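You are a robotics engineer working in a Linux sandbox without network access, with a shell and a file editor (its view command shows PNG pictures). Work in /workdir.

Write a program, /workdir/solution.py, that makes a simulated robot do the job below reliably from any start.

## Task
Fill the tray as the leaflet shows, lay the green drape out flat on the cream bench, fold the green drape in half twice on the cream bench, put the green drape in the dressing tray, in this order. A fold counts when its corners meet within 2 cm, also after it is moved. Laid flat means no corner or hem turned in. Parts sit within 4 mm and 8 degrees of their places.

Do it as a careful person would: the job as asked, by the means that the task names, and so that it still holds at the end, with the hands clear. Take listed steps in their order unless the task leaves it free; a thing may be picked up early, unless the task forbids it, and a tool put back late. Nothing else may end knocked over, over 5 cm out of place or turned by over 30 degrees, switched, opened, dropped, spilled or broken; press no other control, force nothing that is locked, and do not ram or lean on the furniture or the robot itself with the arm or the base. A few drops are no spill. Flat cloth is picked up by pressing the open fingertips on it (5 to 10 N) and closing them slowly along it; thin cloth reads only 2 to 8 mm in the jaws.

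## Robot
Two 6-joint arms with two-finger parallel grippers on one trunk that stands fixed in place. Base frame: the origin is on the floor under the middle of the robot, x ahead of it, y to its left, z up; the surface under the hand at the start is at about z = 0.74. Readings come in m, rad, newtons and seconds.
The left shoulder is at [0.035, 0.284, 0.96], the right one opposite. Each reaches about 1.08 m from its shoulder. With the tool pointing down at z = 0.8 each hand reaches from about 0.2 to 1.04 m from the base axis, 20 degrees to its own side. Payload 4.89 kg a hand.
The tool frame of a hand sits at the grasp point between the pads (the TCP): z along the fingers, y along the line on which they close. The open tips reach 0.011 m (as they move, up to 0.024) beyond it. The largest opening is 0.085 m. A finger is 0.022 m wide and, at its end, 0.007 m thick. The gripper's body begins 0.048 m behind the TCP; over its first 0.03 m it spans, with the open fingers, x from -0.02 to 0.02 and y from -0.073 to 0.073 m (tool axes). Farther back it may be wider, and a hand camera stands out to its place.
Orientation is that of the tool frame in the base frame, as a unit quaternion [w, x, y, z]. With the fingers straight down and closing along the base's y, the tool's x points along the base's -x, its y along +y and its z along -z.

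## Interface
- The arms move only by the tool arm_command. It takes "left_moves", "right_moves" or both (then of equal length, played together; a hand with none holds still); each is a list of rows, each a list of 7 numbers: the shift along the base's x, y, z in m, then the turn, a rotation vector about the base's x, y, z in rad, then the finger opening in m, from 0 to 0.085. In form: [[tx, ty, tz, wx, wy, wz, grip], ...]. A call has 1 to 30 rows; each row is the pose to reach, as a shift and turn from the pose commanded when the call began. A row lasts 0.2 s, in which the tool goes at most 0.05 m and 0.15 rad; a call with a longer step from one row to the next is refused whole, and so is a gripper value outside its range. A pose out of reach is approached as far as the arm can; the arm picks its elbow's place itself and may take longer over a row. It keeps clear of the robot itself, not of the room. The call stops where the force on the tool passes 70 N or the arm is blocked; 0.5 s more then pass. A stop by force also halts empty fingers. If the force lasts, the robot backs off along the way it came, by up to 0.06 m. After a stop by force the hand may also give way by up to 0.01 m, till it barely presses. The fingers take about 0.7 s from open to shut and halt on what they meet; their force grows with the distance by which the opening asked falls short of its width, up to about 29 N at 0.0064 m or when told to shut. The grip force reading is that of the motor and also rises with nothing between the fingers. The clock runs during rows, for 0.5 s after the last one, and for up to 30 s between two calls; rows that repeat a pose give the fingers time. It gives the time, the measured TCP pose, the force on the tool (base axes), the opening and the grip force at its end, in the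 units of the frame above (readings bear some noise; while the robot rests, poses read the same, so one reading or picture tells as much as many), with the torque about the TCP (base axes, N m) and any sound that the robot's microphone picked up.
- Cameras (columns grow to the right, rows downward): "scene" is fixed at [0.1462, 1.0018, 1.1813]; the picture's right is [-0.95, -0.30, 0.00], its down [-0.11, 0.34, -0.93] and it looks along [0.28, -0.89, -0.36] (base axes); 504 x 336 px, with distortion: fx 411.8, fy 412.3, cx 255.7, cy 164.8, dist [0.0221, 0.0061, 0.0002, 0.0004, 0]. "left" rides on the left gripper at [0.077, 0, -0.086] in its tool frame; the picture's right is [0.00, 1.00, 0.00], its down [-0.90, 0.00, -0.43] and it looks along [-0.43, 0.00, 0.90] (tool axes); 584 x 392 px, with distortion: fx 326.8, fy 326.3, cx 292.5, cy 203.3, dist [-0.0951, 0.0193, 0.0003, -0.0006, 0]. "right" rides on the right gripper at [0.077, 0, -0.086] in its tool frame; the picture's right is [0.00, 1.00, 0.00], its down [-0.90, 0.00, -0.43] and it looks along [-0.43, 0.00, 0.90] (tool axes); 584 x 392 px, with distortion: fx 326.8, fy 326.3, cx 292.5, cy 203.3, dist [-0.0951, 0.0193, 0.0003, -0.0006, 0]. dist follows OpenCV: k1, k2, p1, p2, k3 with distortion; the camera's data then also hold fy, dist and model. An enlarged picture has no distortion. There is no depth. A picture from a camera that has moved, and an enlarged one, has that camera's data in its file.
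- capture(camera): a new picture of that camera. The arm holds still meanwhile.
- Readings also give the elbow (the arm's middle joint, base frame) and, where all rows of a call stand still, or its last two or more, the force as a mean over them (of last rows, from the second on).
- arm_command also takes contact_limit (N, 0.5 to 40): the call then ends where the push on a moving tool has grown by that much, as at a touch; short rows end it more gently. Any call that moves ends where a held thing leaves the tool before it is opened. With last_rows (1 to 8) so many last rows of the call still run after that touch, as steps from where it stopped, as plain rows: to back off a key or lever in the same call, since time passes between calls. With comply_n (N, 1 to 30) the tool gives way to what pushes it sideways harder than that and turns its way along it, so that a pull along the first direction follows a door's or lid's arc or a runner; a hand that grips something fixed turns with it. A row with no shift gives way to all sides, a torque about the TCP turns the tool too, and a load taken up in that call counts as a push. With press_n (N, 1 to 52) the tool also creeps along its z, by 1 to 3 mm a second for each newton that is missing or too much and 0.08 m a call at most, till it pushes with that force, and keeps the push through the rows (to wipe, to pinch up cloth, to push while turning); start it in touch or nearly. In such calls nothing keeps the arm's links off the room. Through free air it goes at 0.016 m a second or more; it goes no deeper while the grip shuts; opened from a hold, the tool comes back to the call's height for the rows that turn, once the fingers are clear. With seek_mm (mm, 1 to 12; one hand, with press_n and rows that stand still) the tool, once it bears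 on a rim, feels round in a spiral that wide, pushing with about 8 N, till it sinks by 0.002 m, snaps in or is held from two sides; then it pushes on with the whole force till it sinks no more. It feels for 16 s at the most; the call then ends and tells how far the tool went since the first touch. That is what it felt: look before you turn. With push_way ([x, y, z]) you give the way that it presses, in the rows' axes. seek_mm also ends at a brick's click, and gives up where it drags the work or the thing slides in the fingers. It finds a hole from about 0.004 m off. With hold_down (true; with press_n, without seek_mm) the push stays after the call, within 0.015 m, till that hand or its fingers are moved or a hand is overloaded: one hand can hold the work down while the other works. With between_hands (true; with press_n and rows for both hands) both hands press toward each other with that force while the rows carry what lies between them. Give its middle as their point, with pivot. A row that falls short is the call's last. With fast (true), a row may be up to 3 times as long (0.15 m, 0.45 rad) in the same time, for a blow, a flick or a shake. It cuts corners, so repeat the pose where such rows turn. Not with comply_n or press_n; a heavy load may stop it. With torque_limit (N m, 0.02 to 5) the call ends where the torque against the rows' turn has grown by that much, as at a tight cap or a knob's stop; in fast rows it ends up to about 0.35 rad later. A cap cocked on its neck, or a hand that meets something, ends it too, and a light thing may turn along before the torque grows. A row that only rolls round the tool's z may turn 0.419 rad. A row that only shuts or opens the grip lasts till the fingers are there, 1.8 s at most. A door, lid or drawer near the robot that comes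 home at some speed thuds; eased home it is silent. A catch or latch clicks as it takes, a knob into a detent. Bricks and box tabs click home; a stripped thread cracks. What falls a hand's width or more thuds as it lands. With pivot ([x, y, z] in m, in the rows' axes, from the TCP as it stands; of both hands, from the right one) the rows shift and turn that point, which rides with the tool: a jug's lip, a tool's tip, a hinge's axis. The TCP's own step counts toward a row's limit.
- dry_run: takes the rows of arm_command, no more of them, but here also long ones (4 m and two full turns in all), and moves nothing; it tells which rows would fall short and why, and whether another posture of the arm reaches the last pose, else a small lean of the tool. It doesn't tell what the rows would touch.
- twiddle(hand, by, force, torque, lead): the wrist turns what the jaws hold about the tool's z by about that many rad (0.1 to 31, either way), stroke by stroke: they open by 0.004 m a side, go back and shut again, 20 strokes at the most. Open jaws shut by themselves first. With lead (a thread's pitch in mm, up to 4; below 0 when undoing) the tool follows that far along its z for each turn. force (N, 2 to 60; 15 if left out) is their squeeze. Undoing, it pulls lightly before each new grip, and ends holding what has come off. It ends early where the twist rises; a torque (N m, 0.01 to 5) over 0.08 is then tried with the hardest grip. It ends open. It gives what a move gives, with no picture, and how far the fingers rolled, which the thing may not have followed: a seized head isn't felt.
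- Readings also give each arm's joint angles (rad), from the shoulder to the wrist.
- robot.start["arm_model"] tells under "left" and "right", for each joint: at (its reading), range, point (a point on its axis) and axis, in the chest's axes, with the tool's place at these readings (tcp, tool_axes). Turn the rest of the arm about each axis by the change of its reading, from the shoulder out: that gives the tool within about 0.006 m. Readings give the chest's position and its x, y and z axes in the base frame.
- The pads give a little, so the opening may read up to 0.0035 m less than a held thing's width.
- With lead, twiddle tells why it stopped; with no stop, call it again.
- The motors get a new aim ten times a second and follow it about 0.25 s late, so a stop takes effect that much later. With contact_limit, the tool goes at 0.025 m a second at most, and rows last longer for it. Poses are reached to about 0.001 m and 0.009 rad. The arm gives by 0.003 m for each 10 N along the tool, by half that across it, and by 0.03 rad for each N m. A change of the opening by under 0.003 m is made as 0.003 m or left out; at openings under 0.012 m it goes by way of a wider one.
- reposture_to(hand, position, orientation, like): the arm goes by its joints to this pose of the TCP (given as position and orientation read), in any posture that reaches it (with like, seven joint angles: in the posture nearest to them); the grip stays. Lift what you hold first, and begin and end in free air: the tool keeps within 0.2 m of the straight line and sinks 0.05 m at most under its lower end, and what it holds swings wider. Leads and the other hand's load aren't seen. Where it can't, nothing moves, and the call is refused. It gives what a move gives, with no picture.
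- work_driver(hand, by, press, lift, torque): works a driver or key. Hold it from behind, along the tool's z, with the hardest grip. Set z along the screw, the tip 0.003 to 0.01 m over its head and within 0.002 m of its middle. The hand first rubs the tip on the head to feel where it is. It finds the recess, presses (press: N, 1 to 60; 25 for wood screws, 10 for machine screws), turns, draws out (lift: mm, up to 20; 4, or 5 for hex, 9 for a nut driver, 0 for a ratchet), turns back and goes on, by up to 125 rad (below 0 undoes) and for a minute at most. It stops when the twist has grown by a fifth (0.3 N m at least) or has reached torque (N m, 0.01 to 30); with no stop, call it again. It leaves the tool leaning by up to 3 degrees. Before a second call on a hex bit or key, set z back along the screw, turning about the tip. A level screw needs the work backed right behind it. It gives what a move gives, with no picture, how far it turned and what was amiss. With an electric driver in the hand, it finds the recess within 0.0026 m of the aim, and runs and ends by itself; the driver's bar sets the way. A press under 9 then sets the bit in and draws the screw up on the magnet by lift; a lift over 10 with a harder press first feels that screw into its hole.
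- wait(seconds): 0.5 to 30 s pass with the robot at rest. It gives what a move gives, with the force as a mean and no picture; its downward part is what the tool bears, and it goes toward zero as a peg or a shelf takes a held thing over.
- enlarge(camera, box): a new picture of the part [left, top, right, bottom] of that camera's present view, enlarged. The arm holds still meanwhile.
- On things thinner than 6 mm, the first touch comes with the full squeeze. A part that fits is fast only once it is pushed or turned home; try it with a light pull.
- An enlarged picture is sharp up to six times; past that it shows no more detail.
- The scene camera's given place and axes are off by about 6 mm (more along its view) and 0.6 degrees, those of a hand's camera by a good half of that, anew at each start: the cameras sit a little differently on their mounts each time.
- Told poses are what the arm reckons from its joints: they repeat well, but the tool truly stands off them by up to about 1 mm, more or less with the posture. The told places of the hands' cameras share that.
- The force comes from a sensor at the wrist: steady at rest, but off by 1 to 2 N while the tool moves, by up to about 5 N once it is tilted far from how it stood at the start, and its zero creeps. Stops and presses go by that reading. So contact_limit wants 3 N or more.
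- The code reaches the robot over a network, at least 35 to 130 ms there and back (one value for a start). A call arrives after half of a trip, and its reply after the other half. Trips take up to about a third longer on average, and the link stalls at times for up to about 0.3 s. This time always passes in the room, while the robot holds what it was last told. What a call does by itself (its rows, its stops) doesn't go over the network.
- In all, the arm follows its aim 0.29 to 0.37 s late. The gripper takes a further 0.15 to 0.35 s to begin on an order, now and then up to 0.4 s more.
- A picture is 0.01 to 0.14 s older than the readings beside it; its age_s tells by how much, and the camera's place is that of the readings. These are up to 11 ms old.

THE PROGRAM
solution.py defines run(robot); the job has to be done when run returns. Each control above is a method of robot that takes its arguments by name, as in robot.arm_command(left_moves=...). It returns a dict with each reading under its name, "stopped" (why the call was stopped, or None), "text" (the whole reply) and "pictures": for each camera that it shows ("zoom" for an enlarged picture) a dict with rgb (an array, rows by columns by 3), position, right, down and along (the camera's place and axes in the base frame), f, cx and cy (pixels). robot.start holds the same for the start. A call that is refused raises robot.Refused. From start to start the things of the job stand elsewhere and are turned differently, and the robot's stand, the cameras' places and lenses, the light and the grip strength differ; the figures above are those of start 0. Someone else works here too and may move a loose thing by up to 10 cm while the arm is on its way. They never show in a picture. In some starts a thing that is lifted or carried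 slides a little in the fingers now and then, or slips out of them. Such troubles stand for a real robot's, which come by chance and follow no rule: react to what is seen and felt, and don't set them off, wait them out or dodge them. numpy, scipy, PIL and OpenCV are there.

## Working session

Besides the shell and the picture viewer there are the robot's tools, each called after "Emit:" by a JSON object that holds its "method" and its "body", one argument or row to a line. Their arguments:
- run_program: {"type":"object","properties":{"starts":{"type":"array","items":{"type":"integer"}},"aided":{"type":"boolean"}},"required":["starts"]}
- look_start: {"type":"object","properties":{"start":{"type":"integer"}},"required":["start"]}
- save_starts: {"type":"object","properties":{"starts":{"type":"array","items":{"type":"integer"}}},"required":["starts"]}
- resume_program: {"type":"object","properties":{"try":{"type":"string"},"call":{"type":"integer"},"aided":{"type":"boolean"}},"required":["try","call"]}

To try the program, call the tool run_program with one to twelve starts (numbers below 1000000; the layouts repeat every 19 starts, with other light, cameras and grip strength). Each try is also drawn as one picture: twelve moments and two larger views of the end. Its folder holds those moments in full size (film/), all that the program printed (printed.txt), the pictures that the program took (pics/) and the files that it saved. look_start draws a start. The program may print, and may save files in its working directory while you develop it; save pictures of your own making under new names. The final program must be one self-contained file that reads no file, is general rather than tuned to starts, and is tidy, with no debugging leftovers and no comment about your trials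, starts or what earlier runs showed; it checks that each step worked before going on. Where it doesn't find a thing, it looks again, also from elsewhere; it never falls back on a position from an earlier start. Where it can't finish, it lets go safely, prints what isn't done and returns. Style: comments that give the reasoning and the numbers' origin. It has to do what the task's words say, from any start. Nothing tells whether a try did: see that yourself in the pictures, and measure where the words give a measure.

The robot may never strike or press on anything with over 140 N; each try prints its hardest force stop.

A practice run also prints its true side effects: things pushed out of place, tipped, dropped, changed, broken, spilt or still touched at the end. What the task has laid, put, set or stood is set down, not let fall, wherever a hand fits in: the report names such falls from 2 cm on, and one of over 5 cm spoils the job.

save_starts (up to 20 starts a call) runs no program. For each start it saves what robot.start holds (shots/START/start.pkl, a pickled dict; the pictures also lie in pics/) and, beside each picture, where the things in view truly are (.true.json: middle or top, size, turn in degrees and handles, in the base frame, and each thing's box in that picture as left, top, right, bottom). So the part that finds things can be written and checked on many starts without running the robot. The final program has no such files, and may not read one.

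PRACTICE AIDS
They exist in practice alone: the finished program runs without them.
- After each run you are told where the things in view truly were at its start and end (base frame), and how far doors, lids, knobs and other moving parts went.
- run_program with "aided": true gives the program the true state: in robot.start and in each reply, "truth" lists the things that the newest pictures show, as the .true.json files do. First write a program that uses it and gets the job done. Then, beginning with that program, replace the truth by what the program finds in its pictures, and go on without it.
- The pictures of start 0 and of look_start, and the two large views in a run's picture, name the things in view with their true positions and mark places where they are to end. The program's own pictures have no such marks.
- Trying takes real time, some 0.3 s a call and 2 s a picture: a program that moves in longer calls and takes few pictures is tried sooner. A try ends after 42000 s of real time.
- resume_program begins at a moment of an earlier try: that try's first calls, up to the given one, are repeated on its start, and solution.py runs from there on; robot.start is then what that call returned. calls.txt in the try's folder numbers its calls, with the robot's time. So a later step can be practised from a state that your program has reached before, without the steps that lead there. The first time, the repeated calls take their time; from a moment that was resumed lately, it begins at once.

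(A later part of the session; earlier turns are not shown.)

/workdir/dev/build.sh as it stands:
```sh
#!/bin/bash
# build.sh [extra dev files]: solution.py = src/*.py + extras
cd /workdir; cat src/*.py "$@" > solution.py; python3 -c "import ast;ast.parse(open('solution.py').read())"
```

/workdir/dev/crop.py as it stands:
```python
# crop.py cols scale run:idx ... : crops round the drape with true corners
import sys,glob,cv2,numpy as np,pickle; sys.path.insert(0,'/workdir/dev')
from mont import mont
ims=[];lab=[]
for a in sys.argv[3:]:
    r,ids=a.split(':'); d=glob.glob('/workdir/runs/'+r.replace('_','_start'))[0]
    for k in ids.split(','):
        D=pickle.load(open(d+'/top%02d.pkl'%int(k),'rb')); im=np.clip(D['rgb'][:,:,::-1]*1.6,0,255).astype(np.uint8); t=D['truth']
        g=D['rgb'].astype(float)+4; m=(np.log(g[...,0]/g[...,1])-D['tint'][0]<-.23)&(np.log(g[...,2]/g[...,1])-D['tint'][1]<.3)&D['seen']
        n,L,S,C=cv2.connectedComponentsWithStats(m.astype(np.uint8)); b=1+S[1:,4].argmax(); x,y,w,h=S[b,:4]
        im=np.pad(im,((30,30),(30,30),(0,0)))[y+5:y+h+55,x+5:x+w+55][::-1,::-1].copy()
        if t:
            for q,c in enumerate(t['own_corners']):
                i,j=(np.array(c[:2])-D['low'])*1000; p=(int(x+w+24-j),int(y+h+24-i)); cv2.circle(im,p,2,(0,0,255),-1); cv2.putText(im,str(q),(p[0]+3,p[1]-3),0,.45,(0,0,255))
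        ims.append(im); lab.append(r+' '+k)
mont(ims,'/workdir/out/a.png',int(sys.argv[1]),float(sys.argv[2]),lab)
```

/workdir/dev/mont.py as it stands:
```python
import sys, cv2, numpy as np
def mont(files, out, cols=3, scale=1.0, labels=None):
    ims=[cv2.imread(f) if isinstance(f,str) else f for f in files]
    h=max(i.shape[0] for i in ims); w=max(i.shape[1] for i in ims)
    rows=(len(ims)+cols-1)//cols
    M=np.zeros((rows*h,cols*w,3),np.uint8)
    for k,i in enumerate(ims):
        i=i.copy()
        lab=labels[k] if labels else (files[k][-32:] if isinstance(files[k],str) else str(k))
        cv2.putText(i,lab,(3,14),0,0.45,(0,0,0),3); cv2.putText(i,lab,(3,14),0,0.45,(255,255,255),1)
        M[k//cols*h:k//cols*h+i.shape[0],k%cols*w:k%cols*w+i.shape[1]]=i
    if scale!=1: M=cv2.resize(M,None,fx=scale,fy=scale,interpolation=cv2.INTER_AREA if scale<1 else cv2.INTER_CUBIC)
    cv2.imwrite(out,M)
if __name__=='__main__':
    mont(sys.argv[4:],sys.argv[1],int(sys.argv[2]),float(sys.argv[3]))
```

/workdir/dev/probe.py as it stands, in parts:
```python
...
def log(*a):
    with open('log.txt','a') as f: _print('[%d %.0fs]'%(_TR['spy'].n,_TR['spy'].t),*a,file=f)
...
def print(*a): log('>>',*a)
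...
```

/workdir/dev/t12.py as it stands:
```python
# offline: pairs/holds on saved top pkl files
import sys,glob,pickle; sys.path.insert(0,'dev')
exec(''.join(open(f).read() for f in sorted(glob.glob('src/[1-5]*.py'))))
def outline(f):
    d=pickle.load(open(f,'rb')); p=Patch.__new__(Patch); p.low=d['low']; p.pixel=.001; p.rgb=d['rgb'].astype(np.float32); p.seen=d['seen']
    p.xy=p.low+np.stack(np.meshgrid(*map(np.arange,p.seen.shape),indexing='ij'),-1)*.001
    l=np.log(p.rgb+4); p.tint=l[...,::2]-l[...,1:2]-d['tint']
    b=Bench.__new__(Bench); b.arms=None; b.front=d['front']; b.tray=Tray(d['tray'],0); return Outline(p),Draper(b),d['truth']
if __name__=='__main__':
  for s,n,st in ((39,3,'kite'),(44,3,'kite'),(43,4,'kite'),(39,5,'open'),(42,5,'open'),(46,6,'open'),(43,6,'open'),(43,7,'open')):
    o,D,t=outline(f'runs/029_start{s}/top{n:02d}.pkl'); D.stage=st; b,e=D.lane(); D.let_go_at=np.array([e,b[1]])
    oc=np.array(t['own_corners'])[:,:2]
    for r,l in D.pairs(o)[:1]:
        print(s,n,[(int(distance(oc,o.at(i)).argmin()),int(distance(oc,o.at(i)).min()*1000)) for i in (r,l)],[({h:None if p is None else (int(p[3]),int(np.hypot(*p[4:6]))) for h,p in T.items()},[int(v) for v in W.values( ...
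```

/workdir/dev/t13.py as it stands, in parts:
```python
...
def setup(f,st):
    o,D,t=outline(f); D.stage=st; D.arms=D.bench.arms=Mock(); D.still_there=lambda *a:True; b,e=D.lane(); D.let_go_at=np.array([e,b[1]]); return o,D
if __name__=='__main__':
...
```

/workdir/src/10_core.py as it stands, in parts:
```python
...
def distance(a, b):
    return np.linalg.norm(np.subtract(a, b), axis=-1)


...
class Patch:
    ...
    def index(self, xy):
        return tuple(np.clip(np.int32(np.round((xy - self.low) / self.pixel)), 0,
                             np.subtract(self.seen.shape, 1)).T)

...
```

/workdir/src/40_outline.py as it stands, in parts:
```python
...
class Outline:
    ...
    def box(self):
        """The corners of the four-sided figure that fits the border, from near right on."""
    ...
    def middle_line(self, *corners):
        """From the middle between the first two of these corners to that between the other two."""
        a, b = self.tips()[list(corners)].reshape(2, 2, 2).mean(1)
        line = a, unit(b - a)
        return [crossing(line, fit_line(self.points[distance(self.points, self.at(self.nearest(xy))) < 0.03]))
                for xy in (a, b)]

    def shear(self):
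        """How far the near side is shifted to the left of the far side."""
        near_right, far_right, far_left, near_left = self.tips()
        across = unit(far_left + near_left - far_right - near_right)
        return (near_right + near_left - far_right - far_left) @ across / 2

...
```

```bash
cd /workdir; sed -i 's/D.still_there=lambda \*a:True;/D.still_there=lambda *a:True; D.clearance=lambda f:.15;/' dev/t13.py; python3 dev/t13.py | cut -c1-230; cat > /tmp/t.py <<'E'
exec(open('dev/t12.py').read().split("if __name__")[0])
mm=lambda v:np.round(np.array(v)*1000,1).tolist()
for f in ('030_start47/top09','030_start57/top08','031_start69/top14','031_start72/top13','031_start66/top07','030_start60/top08','030_start50/top08','031_start67/top10'):
    o,D,t=outline(f'runs/{f}.pkl'); oc=np.array(t['own_corners'])[:,:2]; T=oc[[distance(oc,b).argmin() for b in o.box()]]; r,l=o.middle_line(0,1,2,3)
    print(f,mm(r-(T[0]+T[1])/2),mm(l-(T[2]+T[3])/2),'shear',mm(o.shear()))
for f in ('030_start64/top08','031_start67/top11'):
    o,D,t=outline(f'runs/{f}.pkl'); B=o.box(); n,fa=o.middle_line(0,3,1,2); print(f,mm(n-(B[0]+B[3])/2),mm(fa-(B[1]+B[2])/2))
E
python3 /tmp/t.py; dev/build.sh dev/probe.py
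```

```text
43 2 lay_kite None kite 105 16 {'left': [0.93, 0.43, 0.84, -122.0, 0.0, 0.0, 0.05], 'right': [0.5, -0.3, 1.05, 0.0, 0.0, 0.0, 0.08]}
44 2 lay_kite None kite 99 0 {'left': [0.73, 0.53, 0.84, -122.0, 0.0, 0.0, 0.05], 'right': [0.5, -0.3, 1.05, 0.0, 0.0, 0.0, 0.08]}
43 4 lay_by_two True open 150 21 {'left': [0.94, 0.34, 0.85, -45.0, 8.49, -8.49, 0.05], 'right': [0.94, -0.02, 0.84, 135.0, 11.49, 17.7, 0.05]}
43 6 lay_by_two True open 116 28 {'left': [0.94, 0.33, 0.85, 45.0, 17.68, 17.68, 0.05], 'right': [0.93, -0.01, 0.84, 135.0, 14.5, 6.77, 0.05]}
43 7 lay_by_two True open 116 27 {'left': [0.94, 0.33, 0.85, 45.0, 16.97, 16.97, 0.05], 'right': [0.93, -0.01, 0.85, 0.0, 14.5, 6.77, 0.05]}
43 8 fold_across None halved 80 0 {'left': [0.77, 0.34, 0.84, -90.0, 0.0, 0.0, 0.05], 'right': [0.77, -0.01, 0.84, 90.0, 0.0, 0.0, 0.05]}
43 11 fold_along None quartered 85 12 {'left': [0.77, 0.13, 0.85, 90.65, 0.14, -12.0, 0.05], 'right': [0.77, -0.01, 0.85, 90.65, -0.14, 12.0, 0.05]}
43 13 pack None packed 84 28 {'left': [0.89, -0.13, 0.85, -90.0, 19.02, -21.14, 0.06], 'right': [0.9, -0.29, 0.85, 90.0, -10.58, 0.31, 0.06]}
030_start47/top09 [-0.3, 2.7] [-0.4, -0.9] shear 9.0
030_start57/top08 [1.0, 5.7] [0.3, -1.7] shear 1.8
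031_start69/top14 [0.5, 4.4] [1.1, 3.8] shear -6.5
031_start72/top13 [0.3, 5.8] [0.9, -4.5] shear 8.8
031_start66/top07 [-3.0, 4.8] [-3.0, -1.0] shear 6.4
030_start60/top08 [0.7, 4.9] [-0.5, -2.5] shear 1.6
030_start50/top08 [-0.8, 5.1] [0.3, 4.0] shear 6.2
031_start67/top10 [-0.3, 8.4] [-0.3, -1.1] shear 6.4
030_start64/top08 [-1.5, -0.9] [-2.0, 1.9]
031_start67/top11 [-2.0, -1.1] [-1.8, -0.7]
```

Emit:
{"method": "run_program", "body": {
  "starts": [84,87,89,91,95,96,97,100,101,102],
  "aided": true
}}

```text
start 84: the program ran to its end; ended at 874 s after 421 calls; force stops 0; side effects: none; picture: runs/032_start84/film.png
truly, at the start (base frame, m): steel gallipot middle [0.563, 0.042, 0.76], turned 68.0 degrees; steel gallipot middle [0.539, -0.19, 0.76], turned 112.0 degrees; small iodine vial middle [0.552, -0.042, 0.779], turned -107.0 degrees; small spirit vial middle [0.534, -0.306, 0.779], turned 164.0 degrees; capped suture tube middle [0.499, -0.391, 0.778], turned -130.0 degrees; green drape middle [0.751, 0.179, 0.759], its own corners [[0.721, 0.19, 0.741], [0.663, 0.083, 0.741], [0.805, 0.194, 0.741], [0.801, 0.321, 0.741]], 26% lying open; cream bench top [0.823, 0.021, 0.74], turned -90.0 degrees; dressing tray top [0.723, -0.164, 0.744], turned -90.0 degrees; dressing tray middle [0.723, -0.224, 0.751], turned -90.0 degrees; leaflet middle [0.986, -0.192, 0.873], turned -94.0 degrees
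truly, at the end (base frame, m): steel gallipot middle [0.718, -0.336, 0.764], turned 8.0 degrees; steel gallipot middle [0.637, -0.336, 0.764], turned 112.0 degrees; small iodine vial middle [0.807, -0.329, 0.783], turned -107.0 degrees; small spirit vial middle [0.808, -0.389, 0.783], turned 135.0 degrees; capped suture tube middle [0.676, -0.396, 0.782], turned -131.0 degrees; green drape middle [0.72, -0.157, 0.748], its own corners [[0.617, -0.241, 0.748], [0.633, -0.258, 0.747], [0.636, -0.256, 0.745], [0.622, -0.243, 0.754]], 26% lying open; cream bench top [0.823, 0.021, 0.74], turned -90.0 degrees; dressing tray top [0.725, -0.164, 0.744], turned -90.0 degrees; folded teal scrub top middle [0.678, 0.856, 0.769], turned -89.0 degrees

start 87: the program ran to its end; ended at 1364 s after 681 calls; force stops 0; side effects: none; picture: runs/032_start87/film.png
truly, at the start (base frame, m): steel gallipot middle [0.431, -0.102, 0.76], turned 106.0 degrees; steel gallipot middle [0.43, -0.22, 0.76], turned -153.0 degrees; small iodine vial middle [0.491, -0.577, 0.779], turned 115.0 degrees; small spirit vial middle [0.488, 0.016, 0.779], turned 5.0 degrees; capped suture tube middle [0.44, -0.325, 0.778], turned 85.0 degrees; green drape middle [0.611, 0.233, 0.762], its own corners [[0.576, 0.243, 0.741], [0.536, 0.129, 0.741], [0.673, 0.24, 0.741], [0.669, 0.36, 0.746]], 25% lying open; cream bench top [0.723, -0.079, 0.74], turned -90.0 degrees; dressing tray top [0.623, -0.264, 0.744], turned -90.0 degrees; dressing tray middle [0.623, -0.324, 0.751], turned -90.0 degrees
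truly, at the end (base frame, m): steel gallipot middle [0.535, -0.436, 0.764], turned 106.0 degrees; steel gallipot middle [0.614, -0.437, 0.764], turned -154.0 degrees; small iodine vial middle [0.705, -0.429, 0.783], turned 55.0 degrees; small spirit vial middle [0.706, -0.49, 0.783], turned 5.0 degrees; capped suture tube middle [0.576, -0.496, 0.782], turned 85.0 degrees; green drape middle [0.581, 0.125, 0.741], its own corners [[0.391, 0.331, 0.745], [0.778, 0.312, 0.741], [0.773, -0.076, 0.748], [0.384, -0.066, 0.741]], 98% lying open; cream bench top [0.723, -0.079, 0.74], turned -90.0 degrees; dressing tray top [0.623, -0.264, 0.744], turned -90.0 degrees; leaflet middle [0.919, -0.354, 0.873], turned -94.0 degrees; dressing tray middle [0.623, -0.324, 0.751], turned -90.0 degrees
CRASH GiveUp()

start 89: the program ran to its end; ended at 613 s after 328 calls; force stops 0; side effects: none; picture: runs/032_start89/film.png
truly, at the start (base frame, m): steel gallipot middle [0.59, 0.136, 0.76], turned -71.0 degrees; steel gallipot middle [0.524, -0.213, 0.76], turned -111.0 degrees; small iodine vial middle [0.541, -0.072, 0.779], turned 180.0 degrees; small spirit vial middle [0.606, -0.468, 0.779], turned 3.0 degrees; capped suture tube middle [0.52, -0.414, 0.778], turned 144.0 degrees; green drape middle [0.741, 0.296, 0.759], its own corners [[0.703, 0.31, 0.741], [0.649, 0.202, 0.741], [0.809, 0.31, 0.741], [0.792, 0.441, 0.741]], 25% lying open; cream bench top [0.823, 0.021, 0.74], turned -90.0 degrees; dressing tray top [0.723, -0.164, 0.744], turned -90.0 degrees; dressing tray middle [0.723, -0.224, 0.751], turned -90.0 degrees
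truly, at the end (base frame, m): steel gallipot middle [0.714, -0.336, 0.764], turned -74.0 degrees; steel gallipot middle [0.634, -0.336, 0.764], turned -110.0 degrees; small iodine vial middle [0.805, -0.329, 0.783], turned 180.0 degrees; small spirit vial middle [0.805, -0.389, 0.783], turned -58.0 degrees; capped suture tube middle [0.676, -0.396, 0.782], turned 144.0 degrees; green drape middle [0.723, -0.159, 0.747], its own corners [[0.622, -0.248, 0.746], [0.637, -0.256, 0.751], [0.626, -0.249, 0.745], [0.621, -0.245, 0.745]], 27% lying open; cream bench top [0.823, 0.021, 0.74], turned -90.0 degrees; dressing tray top [0.723, -0.164, 0.744], turned -90.0 degrees; folded teal scrub top middle [0.678, 0.856, 0.769], turned -89.0 degrees

start 91: the program ran to its end; ended at 604 s after 309 calls; force stops 0; side effects: none; picture: runs/032_start91/film.png
truly, at the start (base frame, m): steel gallipot middle [0.661, 0.134, 0.76], turned 99.0 degrees; steel gallipot middle [0.571, 0.036, 0.76], turned -15.0 degrees; small iodine vial middle [0.643, -0.364, 0.779], turned -12.0 degrees; small spirit vial middle [0.548, -0.232, 0.779], turned -40.0 degrees; capped suture tube middle [0.521, -0.031, 0.778], turned -88.0 degrees; green drape middle [0.714, 0.385, 0.759], its own corners [[0.682, 0.391, 0.741], [0.645, 0.272, 0.741], [0.753, 0.401, 0.741], [0.783, 0.532, 0.75]], 25% lying open; cream bench top [0.873, 0.121, 0.74], turned -90.0 degrees; dressing tray top [0.773, -0.064, 0.744], turned -90.0 degrees; dressing tray middle [0.773, -0.124, 0.751], turned -90.0 degrees
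truly, at the end (base frame, m): steel gallipot middle [0.764, -0.236, 0.764], turned 39.0 degrees; steel gallipot middle [0.685, -0.236, 0.764], turned -15.0 degrees; small iodine vial middle [0.854, -0.228, 0.783], turned -73.0 degrees; small spirit vial middle [0.854, -0.289, 0.783], turned -40.0 degrees; capped suture tube middle [0.725, -0.296, 0.782], turned -88.0 degrees; green drape middle [0.772, -0.066, 0.747], its own corners [[0.688, -0.16, 0.754], [0.684, -0.163, 0.748], [0.678, -0.166, 0.746], [0.692, -0.17, 0.746]], 27% lying open; cream bench top [0.873, 0.121, 0.74], turned -90.0 degrees; dressing tray top [0.773, -0.064, 0.744], turned -90.0 degrees

start 95: the program ran to its end; ended at 886 s after 451 calls; force stops 0; side effects: none; picture: runs/032_start95/film.png
truly, at the start (base frame, m): steel gallipot middle [0.43, -0.166, 0.76], turned 42.0 degrees; steel gallipot middle [0.464, -0.307, 0.76], turned -86.0 degrees; small iodine vial middle [0.644, -0.007, 0.779], turned -84.0 degrees; small spirit vial middle [0.484, -0.41, 0.779], turned 13.0 degrees; capped suture tube middle [0.47, -0.565, 0.778], turned -139.0 degrees; green drape middle [0.643, 0.198, 0.761], its own corners [[0.613, 0.203, 0.741], [0.556, 0.103, 0.741], [0.687, 0.202, 0.741], [0.689, 0.344, 0.741]], 22% lying open; cream bench top [0.773, -0.079, 0.74], turned -90.0 degrees; dressing tray top [0.673, -0.264, 0.744], turned -90.0 degrees; dressing tray middle [0.673, -0.324, 0.751], turned -90.0 degrees; leaflet middle [0.931, -0.386, 0.873], turned -88.0 degrees
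truly, at the end (base frame, m): steel gallipot middle [0.584, -0.436, 0.764], turned 42.0 degrees; steel gallipot middle [0.664, -0.436, 0.764], turned -85.0 degrees; small iodine vial middle [0.755, -0.429, 0.783], turned -84.0 degrees; small spirit vial middle [0.754, -0.489, 0.783], turned 13.0 degrees; capped suture tube middle [0.625, -0.496, 0.782], turned -139.0 degrees; green drape middle [0.672, -0.256, 0.748], its own corners [[0.576, -0.352, 0.747], [0.577, -0.343, 0.755], [0.573, -0.339, 0.753], [0.582, -0.345, 0.755]], 25% lying open; cream bench top [0.773, -0.079, 0.74], turned -90.0 degrees; dressing tray top [0.673, -0.264, 0.744], turned -90.0 degrees; folded teal scrub top middle [0.628, 0.756, 0.769], turned -89.0 degrees; folded teal scrub top middle [0.624, 0.746, 0.749], turned -91.0 degrees

start 96: the program ran to its end; ended at 1301 s after 655 calls; force stops 0; side effects: none; picture: runs/032_start96/film.png
truly, at the start (base frame, m): steel gallipot middle [0.472, -0.16, 0.76], turned 6.0 degrees; steel gallipot middle [0.632, -0.009, 0.76], turned 158.0 degrees; small iodine vial middle [0.533, -0.578, 0.779], turned 17.0 degrees; small spirit vial middle [0.481, -0.363, 0.779], turned 121.0 degrees; capped suture tube middle [0.463, -0.49, 0.778], turned -35.0 degrees; green drape middle [0.678, 0.186, 0.757], its own corners [[0.643, 0.194, 0.741], [0.578, 0.095, 0.741], [0.752, 0.19, 0.741], [0.732, 0.348, 0.741]], 30% lying open; cream bench top [0.773, -0.079, 0.74], turned -90.0 degrees; dressing tray top [0.673, -0.264, 0.744], turned -90.0 degrees; dressing tray middle [0.673, -0.324, 0.751], turned -90.0 degrees
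truly, at the end (base frame, m): steel gallipot middle [0.664, -0.436, 0.764], turned 5.0 degrees; steel gallipot middle [0.584, -0.436, 0.764], turned 158.0 degrees; small iodine vial middle [0.754, -0.429, 0.783], turned -13.0 degrees; small spirit vial middle [0.754, -0.489, 0.783], turned 121.0 degrees; capped suture tube middle [0.625, -0.496, 0.782], turned -35.0 degrees; green drape middle [0.644, 0.077, 0.745], its own corners [[0.678, 0.128, 0.751], [0.856, -0.051, 0.746], [0.488, -0.109, 0.741], [0.428, 0.225, 0.741]], 65% lying open; cream bench top [0.773, -0.079, 0.74], turned -90.0 degrees; dressing tray top [0.673, -0.264, 0.744], turned -90.0 degrees; leaflet middle [0.988, -0.344, 0.873], turned -90.0 degrees; dressing tray middle [0.673, -0.324, 0.751], turned -90.0 degrees
CRASH GiveUp()

start 97: the program ran to its end; ended at 1407 s after 701 calls; force stops 0; side effects: none; picture: runs/032_start97/film.png
truly, at the start (base frame, m): steel gallipot middle [0.68, 0.095, 0.76], turned 127.0 degrees; steel gallipot middle [0.565, -0.074, 0.76], turned 168.0 degrees; small iodine vial middle [0.527, -0.28, 0.779], turned 64.0 degrees; small spirit vial middle [0.542, -0.404, 0.779], turned -23.0 degrees; capped suture tube middle [0.663, -0.488, 0.778], turned 147.0 degrees; green drape middle [0.737, 0.256, 0.76], its own corners [[0.711, 0.276, 0.741], [0.632, 0.181, 0.741], [0.799, 0.254, 0.743], [0.828, 0.37, 0.741]], 24% lying open; cream bench top [0.873, 0.021, 0.74], turned -90.0 degrees; dressing tray top [0.773, -0.164, 0.744], turned -90.0 degrees; dressing tray middle [0.773, -0.224, 0.751], turned -90.0 degrees
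truly, at the end (base frame, m): steel gallipot middle [0.678, 0.001, 0.765], turned -180.0 degrees; steel gallipot middle [0.765, -0.337, 0.764], turned 168.0 degrees; small iodine vial middle [0.854, -0.329, 0.783], turned 64.0 degrees; green drape middle [0.73, 0.217, 0.741], its own corners [[0.919, 0.414, 0.741], [0.932, 0.031, 0.741], [0.543, 0.012, 0.741], [0.531, 0.405, 0.741]], 97% lying open; cream bench top [0.873, 0.021, 0.74], turned -90.0 degrees; dressing tray top [0.773, -0.164, 0.744], turned -90.0 degrees; leaflet middle [1.089, -0.244, 0.873], turned -87.0 degrees; dressing tray middle [0.773, -0.224, 0.751], turned -90.0 degrees
CRASH GiveUp()

start 100: the program ran to its end; ended at 1504 s after 739 calls; force stops 0; side effects: none; picture: runs/032_start100/film.png
truly, at the start (base frame, m): steel gallipot middle [0.686, 0.054, 0.76], turned 71.0 degrees; steel gallipot middle [0.778, 0.012, 0.76], turned -133.0 degrees; small iodine vial middle [0.606, -0.401, 0.779], turned -44.0 degrees; small spirit vial middle [0.585, -0.138, 0.779], turned 14.0 degrees; capped suture tube middle [0.58, -0.229, 0.778], turned -174.0 degrees; green drape middle [0.86, 0.192, 0.759], its own corners [[0.828, 0.191, 0.741], [0.78, 0.088, 0.741], [0.897, 0.2, 0.741], [0.899, 0.336, 0.741]], 24% lying open; cream bench top [0.923, -0.029, 0.74], turned -90.0 degrees; dressing tray top [0.823, -0.214, 0.744], turned -90.0 degrees; dressing tray middle [0.823, -0.274, 0.751], turned -90.0 degrees
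truly, at the end (base frame, m): steel gallipot middle [0.815, -0.387, 0.764], turned 71.0 degrees; steel gallipot middle [0.736, -0.387, 0.764], turned -132.0 degrees; small iodine vial middle [0.906, -0.379, 0.783], turned -45.0 degrees; small spirit vial middle [0.906, -0.439, 0.783], turned -16.0 degrees; capped suture tube middle [0.775, -0.446, 0.782], turned -174.0 degrees; green drape middle [0.677, 0.164, 0.742], its own corners [[0.588, 0.364, 0.741], [0.589, -0.034, 0.741], [0.586, -0.032, 0.748], [0.587, 0.36, 0.743]], 50% lying open; cream bench top [0.923, -0.029, 0.74], turned -90.0 degrees; dressing tray top [0.823, -0.214, 0.744], turned -90.0 degrees; dressing tray middle [0.823, -0.274, 0.751], turned -90.0 degrees
CRASH GiveUp()

start 101: the program ran to its end; ended at 539 s after 281 calls; force stops 0; side effects: none; picture: runs/032_start101/film.png
truly, at the start (base frame, m): steel gallipot middle [0.425, 0.161, 0.76], turned -1.0 degrees; steel gallipot middle [0.411, -0.149, 0.76], turned 3.0 degrees; small iodine vial middle [0.563, -0.436, 0.779], turned -26.0 degrees; small spirit vial middle [0.545, 0.09, 0.779], turned 99.0 degrees; capped suture tube middle [0.42, -0.409, 0.778], turned 87.0 degrees; green drape middle [0.671, 0.283, 0.76], its own corners [[0.646, 0.302, 0.741], [0.572, 0.205, 0.741], [0.724, 0.28, 0.741], [0.749, 0.397, 0.741]], 23% lying open; cream bench top [0.723, 0.071, 0.74], turned -90.0 degrees; dressing tray top [0.623, -0.114, 0.744], turned -90.0 degrees; dressing tray middle [0.623, -0.174, 0.751], turned -90.0 degrees; leaflet middle [0.943, -0.166, 0.873], turned -96.0 degrees
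truly, at the end (base frame, m): steel gallipot middle [0.535, -0.287, 0.764], turned -1.0 degrees; steel gallipot middle [0.615, -0.287, 0.764], turned 3.0 degrees; small iodine vial middle [0.705, -0.28, 0.783], turned -86.0 degrees; small spirit vial middle [0.705, -0.339, 0.783], turned 39.0 degrees; capped suture tube middle [0.575, -0.347, 0.782], turned 86.0 degrees; green drape middle [0.617, -0.108, 0.747], its own corners [[0.52, -0.2, 0.749], [0.516, -0.197, 0.748], [0.517, -0.197, 0.746], [0.522, -0.194, 0.745]], 26% lying open; cream bench top [0.723, 0.071, 0.74], turned -90.0 degrees; dressing tray top [0.623, -0.114, 0.744], turned -90.0 degrees

start 102: the program ran to its end; ended at 675 s after 345 calls; force stops 0; side effects: none; picture: runs/032_start102/film.png
truly, at the start (base frame, m): steel gallipot middle [0.612, 0.103, 0.76], turned -48.0 degrees; steel gallipot middle [0.642, 0.018, 0.76], turned -84.0 degrees; small iodine vial middle [0.625, -0.15, 0.779], turned -102.0 degrees; small spirit vial middle [0.6, -0.312, 0.779], turned -147.0 degrees; capped suture tube middle [0.594, -0.23, 0.778], turned 150.0 degrees; green drape middle [0.828, 0.314, 0.758], its own corners [[0.8, 0.34, 0.741], [0.72, 0.244, 0.741], [0.877, 0.313, 0.741], [0.908, 0.449, 0.741]], 26% lying open; cream bench top [0.923, 0.071, 0.74], turned -90.0 degrees; dressing tray top [0.823, -0.114, 0.744], turned -90.0 degrees; dressing tray middle [0.823, -0.174, 0.751], turned -90.0 degrees
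truly, at the end (base frame, m): steel gallipot middle [0.735, -0.287, 0.764], turned -49.0 degrees; steel gallipot middle [0.814, -0.286, 0.764], turned -54.0 degrees; small iodine vial middle [0.905, -0.279, 0.783], turned -132.0 degrees; small spirit vial middle [0.904, -0.339, 0.783], turned 153.0 degrees; capped suture tube middle [0.776, -0.346, 0.782], turned 150.0 degrees; green drape middle [0.822, -0.104, 0.748], its own corners [[0.726, -0.195, 0.747], [0.73, -0.196, 0.747], [0.719, -0.189, 0.748], [0.722, -0.19, 0.747]], 26% lying open; cream bench top [0.923, 0.071, 0.74], turned -90.0 degrees; dressing tray top [0.823, -0.114, 0.744], turned -90.0 degrees
```

```bash
cd /workdir; cp solution.py dev/sol_032.py; python3 dev/rounds.py '032*' | sed 's/>the pinch did not take the cloth/X/g'
```

```text
84: | 2h 0.25 p2.5 | 3k 0.39 p9.2,2.0 | 4o 0.80 p2.7,2.0 | 5o 0.88 p2.5,2.7
   6 open 0.98 [387,374,389,389] f6 s1.7 d[383,391,391,397] p3.5,2.7
   7 halv 0.50 [194,389,195,394] f12 s2.0 d[5,7] p3.5,6.0
   8 quar 0.30 [260,213,225,237] f61 s21.7 d[149] p3.2 | 9k 0.44 p2.5,3.5 | 10o 0.48 p2.5,2.7 | 11o 0.90 p2.7,2.5
   12 open 0.94 [392,361,375,388] f20 s-4.6 d[370,377,390,394] p5.3,4.5
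   13 open 0.98 [387,377,392,388] f7 s7.1 d[388,388,391,392] p3.2,3.5
   14 open 0.98 [389,373,389,393] f6 s1.3 d[383,389,391,394] p2.7,2.7
   15 halv 0.49 [195,385,191,391] f7 s-0.4 d[5,5] p6.5,4.7
   16 quar 0.25 [199,192,196,198] f5 s4.7 d[24] p6.7,6.0
   17 pack 0.26 [203,190,197,208] f14 s3.6 d[24] END t 873.6 real 4760
87: | 2h 0.24 p2.4 | 3k 0.53 p0.0,0.0 X | 4k 0.53 p2.1,0.0 X | 5k 0.53 p0.7,1.0 X | 6k 0.53 p1.8,2.1 >the load slipped out of the finger | 7k 0.34 p3.8,6.6 | 8o 0.61 p0.0,2.8 X | 9o 0.61 p0.0,2.8 X | 10o 0.62 p0.0,2.8 X | 11o 0.62 p1.8,3.5 >the load slipped out of the finger | 12k 0.36 p2.8,4.9 | 13o 0.35 p2.8,3.2 | 14o 0.26 p3.2 | 15k 0.23 p3.2,7.3 | 16o 0.42 p2.1,2.4 | 17o 0.86 p2.4,6.6 | 18o 0.80 p6.3,3.5
   19 open 0.97 [388,371,388,392] f8 s-9.8 d[380,386,389,391] p3.8,2.8
   20 open 0.98 [388,377,391,387] f9 s10.7 d[387,389,391,395] p2.4,2.4
   21 open 0.98 [390,376,389,390] f7 s-6.8 d[382,389,390,395] p2.8,2.8
   22 halv 0.50 [196,382,191,393] f7 s-3.1 d[5,5] p4.6,5.9
   23 quar 0.27 [202,192,195,223] f26 s9.9 d[50] p3.5 | 24k 0.38 p4.9,7.3 | 25o 0.51 p2.4,2.8 | 26o 0.70 p2.8,2.8 | 27o 0.89 p2.8,2.8 END t 1364.3 real 7974
89: | 2h 0.25 p9.2 | 3k 0.49 p1.6,6.8 X | 4k 0.48 p3.2,5.2 | 5o 0.43 p2.7,2.4 | 6o 0.82 p3.2,2.7 | 7o 0.87 p6.8,2.4
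   8 open 0.97 [386,366,393,390] f10 s7.1 d[374,387,390,396] p2.4,2.4
   9 open 0.97 [389,372,388,390] f7 s-1.8 d[381,391,392,393] p2.4,2.7
   10 halv 0.49 [193,382,191,393] f8 s-0.8 d[5,5] p4.0,7.2
   11 quar 0.25 [196,194,196,193] f6 s2.1 d[6] p7.6,8.4
   12 pack 0.26 [199,194,200,204] f9 s-1.9 d[20] END t 613.1 real 3245
91: | 2h 0.24 p2.0 | 3k 0.44 p3.5,1.6 X | 4k 0.44 p3.9,2.7 | 5o 0.62 p2.3,9.4 | 6o 0.80 p0.0,3.9 X | 7o 0.79 p2.7,3.9 | 8o 0.81 p3.9,2.3
   9 open 0.98 [390,373,391,391] f9 s1.2 d[380,387,392,394] p2.3,2.3
   10 halv 0.50 [197,386,194,397] f8 s-0.9 d[6,9] p3.9,3.5
   11 quar 0.26 [197,192,199,201] f8 s7.8 d[23] p9.4,7.4
   12 pack 0.26 [205,196,197,205] f5 s2.6 d[14] END t 603.8 real 3168
95: | 2h 0.22 p2.3 | 3k 0.45 p9.5,1.5 X | 4k 0.45 p2.7,1.9 | 5o 0.67 p3.0,3.4 | 6o 0.81 p2.3,3.0 | 7o 0.87 p3.0,3.4
   8 open 0.97 [387,374,391,388] f8 s7.5 d[385,387,389,391] p4.2,3.0 | 9o 0.92 p0.0,3.0 X | 10o 0.90 p7.2,4.2 | 11o 0.84 p2.3,0.0 X | 12o 0.84 p2.7,2.7 | 13o 0.91 p4.2,3.0
   14 open 0.98 [388,375,390,390] f11 s10.7 d[381,387,389,389] p2.7,3.4
   15 open 0.97 [391,370,387,391] f8 s-3.9 d[370,384,391,395] p2.3,2.3
   16 halv 0.49 [195,383,191,391] f8 s-1.6 d[7,7] p4.2,7.6
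   17 quar 0.25 [198,190,193,199] f6 s5.3 d[19] p8.7,7.6
   18 pack 0.26 [200,188,198,208] f12 s6.2 d[14] END t 886.2 real 4933
96: | 2h 0.28 p2.4 | 3k 0.50 p1.9,1.6 X | 4k 0.50 p2.4,1.6 X | 5k 0.49 p1.6,0.0 X | 6k 0.50 p1.9,0.3 X | 7k 0.49 p2.7 | 8k 0.35 p2.4,3.5 | 9o 0.57 p2.7,1.9 | 10o 0.80 p1.6,2.7 X | 11o 0.79 p0.0,2.7 X | 12o 0.80 p1.9,2.7 | 13o 0.91 p3.2,1.9 >the load slipped out of the finger | 14h 0.17 p3.2 | 15k 0.31 p3.2,2.4 | 16o 0.55 p2.7,5.9 | 17o 0.67 p2.7,3.2 | 18o 0.83 p2.7,2.4
   19 open 0.95 [385,365,381,390] f12 s-1.3 d[372,384,385,389] p2.4,2.7
   20 open 0.96 [382,370,388,385] f12 s8.4 d[380,383,386,388] p6.7,3.5
   21 open 0.95 [386,365,383,390] f8 s-6.3 d[363,381,390,391] p1.9,2.4
   22 open 0.94 [376,365,385,386] f11 s5.8 d[363,378,388,396] p2.4,1.9
   23 open 0.94 [384,363,377,388] f10 s-1.6 d[370,380,390,390] p2.7,2.7
   24 open 0.96 [384,373,385,385] f8 s2.5 d[381,385,387,388] p2.4,2.4
   25 halv 0.48 [191,381,191,387] f10 s-0.4 d[2,17] p4.1,3.2 X
   26 halv 0.46 [193,352,190,375] f16 s-6.2 d[3,17] p2.4 | 27k 0.43 p10.5,1.9 END t 1301.4 real 7286
97: >the load slipped out of the finger >the second gallipot is not where i >the second gallipot is not where i >gave up second gallipot | 2h 0.23 p1.9 | 3k 0.49 p1.9,3.2 | 4o 0.48 p4.0,3.2 | 5o 0.64 p2.9 | 6k 0.42 p2.4,3.2 | 7o 0.27 p8.4,3.6 | 8o 0.23 p3.6 | 9k 0.21 p3.2,1.6 X | 10k 0.20 p3.6,4.0 | 11o 0.23 p3.2,3.6 | 12o 0.27 p4.0,11.5 | 13o 0.35 p3.2,3.6 | 14o 0.37 p3.6 | 15k 0.30 p4.3,6.5 | 16o 0.31 p1.6 X | 17h 0.32 p3.6 | 18k 0.20 p4.3,3.6 | 19o 0.30 p3.2 | 20k 0.47 p0.0,5.6 X | 21k 0.46 p1.9,4.3 | 22o 0.45 p2.4,0.0 X | 23o 0.46 p2.9,0.0 X | 24o 0.46 p2.4,1.9 | 25o 0.85 p4.0,6.5
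   26 open 0.97 [387,368,388,395] f12 s-0.3 d[376,389,390,396] p3.6,2.9
   27 open 0.94 [386,361,390,373] f16 s8.7 d[381,382,388,396] p2.9,2.9 END t 1406.7 real 8781
100: | 2h 0.23 p2.3 | 3k 0.45 p1.7,3.3 >the load slipped out of the finger | 4k 0.25 p2.3,8.3 | 5o 0.28 p2.6 | 6k 0.46 p2.3,6.3 | 7o 0.38 p4.3,2.6 | 8o 0.26 p4.0 | 9k 0.35 p5.0,4.3 | 10o 0.44 p2.6,4.0 | 11o 0.46 p2.3 | 12k 0.40 p2.3,5.9 | 13o 0.57 p3.3 | 14k 0.39 p2.6,5.0 | 15o 0.29 p4.0,2.3 | 16o 0.32 p2.0 | 17k 0.30 p2.3,4.0 | 18o 0.30 p3.3 | 19k 0.27 p4.0,8.9 | 20o 0.80 p2.0,3.3 >the load slipped out of the finger | 21k 0.45 p2.6,6.9 | 22o 0.57 p2.0 | 23k 0.56 p0.0,2.6 X | 24k 0.56 p3.3,3.3 | 25o 0.59 p2.3,3.3 | 26o 0.92 p2.6,2.3
   27 open 0.96 [391,368,379,392] f10 s-0.4 d[383,386,390,395] p2.6,2.6 END t 1503.6 real 9184
101: | 2h 0.23 p2.5 | 3k 0.55 p1.9,2.5 | 4o 0.61 p2.8,2.8 | 5o 0.82 p2.8,2.8
   6 open 0.96 [392,368,379,389] f16 s-3.0 d[372,374,390,390] p2.8,2.8
   7 open 0.98 [389,376,391,386] f8 s4.5 d[389,390,390,393] p2.8,2.8
   8 halv 0.49 [193,382,193,391] f8 s0.4 d[5,17] p4.7,5.9
   9 quar 0.25 [196,195,197,195] f4 s3.4 d[14] p8.4,7.7
   10 pack 0.26 [201,197,197,198] f4 s0.1 d[7] END t 538.8 real 2822
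102: | 2h 0.25 p3.1 | 3k 0.46 p2.9,2.9 >the load slipped out of the finger | 4k 0.33 p3.9,2.9 | 5o 0.59 p1.6,3.6 X | 6o 0.58 p2.1,3.9 | 7o 0.93 p2.3,6.0
   8 open 0.98 [387,371,395,391] f10 s8.1 d[370,391,392,396] p7.3,3.6
   9 open 0.98 [386,375,394,392] f9 s1.3 d[382,387,390,395] p2.9,2.9
   10 halv 0.49 [193,383,192,392] f8 s-2.3 d[3,4] p3.1,2.3 X
   11 halv 0.49 [195,383,192,376] f3 s-1.0 d[4,6] p8.8,3.9
   12 quar 0.25 [196,194,200,198] f5 s6.0 d[15] p8.1,12.0
   13 pack 0.27 [203,202,201,201] f8 s0.4 d[13] END t 675.0 real 3416
```

```bash
cd /workdir; python3 dev/t15.py '032*' | grep F2 | cut -c1-200; python3 dev/t17.py '032*' | sed 's/own.*flat/flat/' | cut -c1-200; rm -f out/a.png; python3 dev/crop.py 7 0.95 032_84:8,16,17 032_87:23 032_89:11,12 032_91:11,12 032_95:17,18 032_101:9,10 032_102:12,13
```

```text
32_start101 8    F2 near mid-truth -3 far-near 1 R..L y [-201, -193, 197, 198] after [[-2, 5], [9, -3], [-4, 1], [-4, -3]] [197, 195, 198, 196]
32_start102 11    F2 near mid-truth -1 far-near 10 R..L y [-191, -187, 187, 191] after [[-2, 3], [10, -6], [-3, 2], [-3, 1]] [196, 194, 200, 198]
032_start84 15    F2 near mid-truth -2 far-near 2 R..L y [-197, -197, 197, 198] after [[7, -6], [12, -4], [-9, 3], [-9, 8]] [199, 193, 196, 199]
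032_start87 22    F2 near mid-truth -1 far-near 1 R..L y [-200, -197, 196, 200] after [[27, -25], [-10, 9], [-8, 7], [-8, 10]] [202, 193, 196, 223]
032_start89 10    F2 near mid-truth -1 far-near 2 R..L y [-198, -196, 195, 200] after [[3, -2], [0, 1], [-1, 0], [-1, 0]] [196, 194, 196, 194]
032_start91 10    F2 near mid-truth 3 far-near 3 R..L y [-200, -195, 198, 198] after [[-3, 2], [14, -8], [-6, 4], [-4, 3]] [198, 192, 199, 201]
032_start95 16    F2 near mid-truth -3 far-near 1 R..L y [-199, -194, 194, 199] after [[8, -9], [0, 5], [-4, 0], [-5, 3]] [198, 191, 194, 200]
032 01 7 flat shear 6 turn -1.2 hems n,f [393, 390] | top,bottom centre - fold mid [5, 0] ext mid 0 len [391, 398, 385] x [0, -1] front 0.35
032 02 9 flat shear 1 turn 2.9 hems n,f [395, 383] | top,bottom centre - fold mid [-3, 0] ext mid -2 len [395, 396, 385] x [-2, 0] front 0.55
032 84 6 flat shear 2 turn -0.7 hems n,f [397, 383] | top,bottom centre - fold mid [1, 5] ext mid 2 len [394, 395, 387] x [-3, -5] front 0.45
032 84 14 flat shear 3 turn -0.3 hems n,f [394, 383] | top,bottom centre - fold mid [-1, 0] ext mid -2 len [394, 395, 387] x [-3, -4] front 0.45
032 87 21 flat shear -1 turn -0.5 hems n,f [395, 382] | top,bottom centre - fold mid [-2, 1] ext mid -1 len [396, 397, 387] x [-4, -4] front 0.35
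032 89 9 flat shear -2 turn -1.8 hems n,f [393, 381] | top,bottom centre - fold mid [-3, 1] ext mid -1 len [393, 396, 385] x [-5, -3] front 0.45
032 91 9 flat shear -1 turn -1.4 hems n,f [394, 380] | top,bottom centre - fold mid [-4, -7] ext mid -4 len [393, 398, 390] x [-8, 0] front 0.50
032 95 15 flat shear -11 turn -1.4 hems n,f [395, 370] | top,bottom centre - fold mid [-1, 4] ext mid 0 len [393, 393, 388] x [-5, -5] front 0.40
032 96 24 flat shear 5 turn -0.3 hems n,f [388, 387] | top,bottom centre - fold mid [4, 0] ext mid 0 len [387, 395, 383] x [0, -2] front 0.40
```

View /workdir/out/a.png

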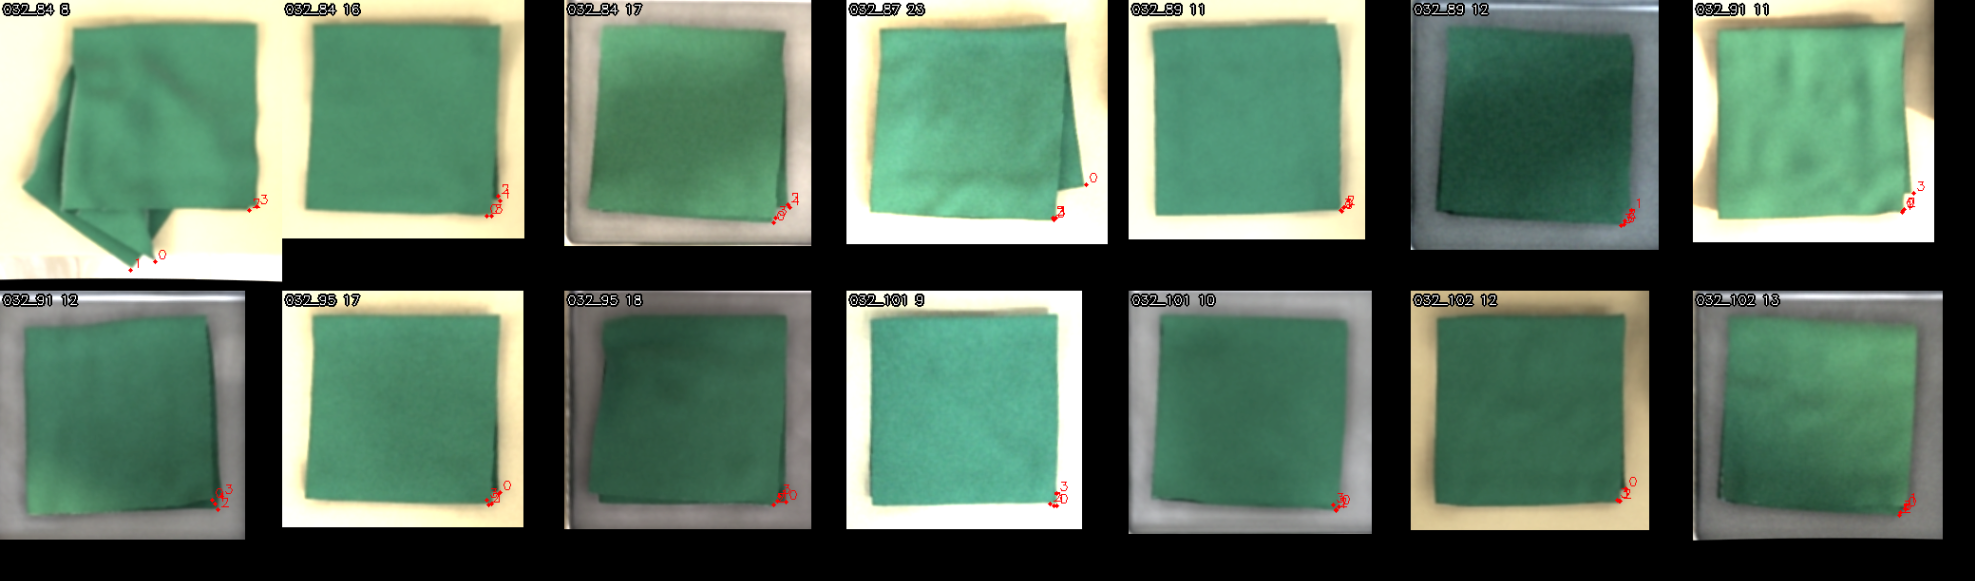

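```bash
cd /workdir; python3 - <<'E'
import glob,re
for d in sorted(glob.glob('runs/032*')+glob.glob('runs/031*')):
    L=open(d+'/log.txt').read().split('\n'); v=0
    for i,l in enumerate(L):
        m=re.search(r'VIEW (\d+)',l)
        if m: v=int(m[1])
        if re.search(r'\] pinch (kite|open|heap)',l):
            G=eval(l[l.index('{'):]); P=eval(L[i+1].split('press')[1])
            for k,(h,g) in enumerate(G.items()):
                if g[0]<1.1:
                    S=[[x for x in p if x[0]==h[0]][0] for p in P if any(x[0]==h[0] and x[3]>20 for x in p)]+[[x for x in P[-1] if x[0]==h[0]][0]]
                    print(d[5:8],d.split('start')[1],v,l.split()[3],h[0],g,' '.join('%g/%g'%x[1:3] for x in S[-4:]),len(S))
E
rm -f out/a.png; python3 dev/crop.py 6 0.6 032_87:3,4,5,8,9,10 032_96:3,5,6,10,11,13 032_97:20,22,23 032_95:9,11 032_91:6
```

```text
031 67 3 kite l (0.0, -128, [-7.0, -9.0]) 1.3/26 4.6/24.1 7.8/23.9 8.6/26.3 5
031 68 6 kite r (0.0, 62, [5.0, 11.0]) 7.1/23.7 7.8/23.5 7.2/26.3 3
031 68 13 open l (0.4, -46, [-1.0, -1.0]) 7.9/24.1 8.2/23.8 8.3/26.6 3
031 82 3 kite l (0.7, -113, [-4.0, -11.0]) 2.3/26 7.1/25 8.3/25 8/27.9 5
031 82 9 open r (0.4, 63, [1.0, -0.0]) 6.6/23.3 8.7/23.2 6.5/23.5 8.2/26.2 6
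032 100 23 kite r (0.0, 51, [7.0, 11.0]) 7.7/23.9 8/23.9 7.5/23.9 7.9/26.6 5
032 87 3 kite r (0.0, 45, [8.0, 9.0]) 7.6/24.7 9.2/24.7 9.3/24.7 8.7/27.2 6
032 87 3 kite l (0.0, -117, [-6.0, -10.0]) 7.8/24.2 8.1/24.2 8.2/24.1 6.9/26.6 6
032 87 4 kite l (0.0, -116, [-5.0, -11.0]) 7.4/23.8 7.7/23.8 7.9/23.8 9.4/27 7
032 87 5 kite r (0.7, 47, [7.0, 10.0]) 7.3/23.6 11.6/24.3 7.2/24.5 7.3/26.5 4
032 87 5 kite l (1.0, -117, [-5.0, -11.0]) 7.3/23.9 6.1/25 7.8/25.1 8.3/26.8 4
032 87 8 open r (0.0, 45, [1.0, 0.0]) 10.7/23.2 7/25.7 2
032 87 9 open r (0.0, 48, [1.0, -0.0]) 5.3/23.3 6.5/22.7 8.4/22.6 6.6/25.7 4
032 87 10 open r (0.0, 52, [0.0, 0.0]) 8/22.2 9.8/23.8 7.8/25.5 3
032 91 6 open r (0.0, 53, [0.0, 0.0]) 8.6/22.5 8.2/22.5 7.6/25.1 3
032 95 9 open r (0.0, -90, [0.0, -0.0]) 8/23.7 7.7/23.6 7.9/23.6 9.8/26 6
032 95 11 open l (0.0, -94, [0.0, -0.0]) 8.3/23.2 7.3/26.1 2
032 96 5 kite l (0.0, -125, [-8.0, -9.0]) 4.6/23.2 9.2/25.3 8.1/25.2 8.2/26.9 4
032 96 6 kite l (0.3, -126, [-7.0, -10.0]) 7.3/24.8 11.8/24.5 7.8/27.2 3
032 96 11 open r (0.0, 32, [0.0, 0.0]) 8.1/21.9 8.4/21.9 8.4/21.9 8.3/24.9 5
032 97 20 kite r (0.0, 61, [6.0, 10.0]) 8.3/24.4 8.2/24.5 8.5/24.4 7.3/26.9 6
032 97 22 open l (0.0, -48, [6.0, -9.0]) 8.9/25.4 8.5/25.2 8.3/25.1 8.2/27.8 4
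032 97 23 open l (0.0, -53, [7.0, -9.0]) 6.7/24.4 9.4/24.5 7.6/24.5 7.9/27.9 4
```

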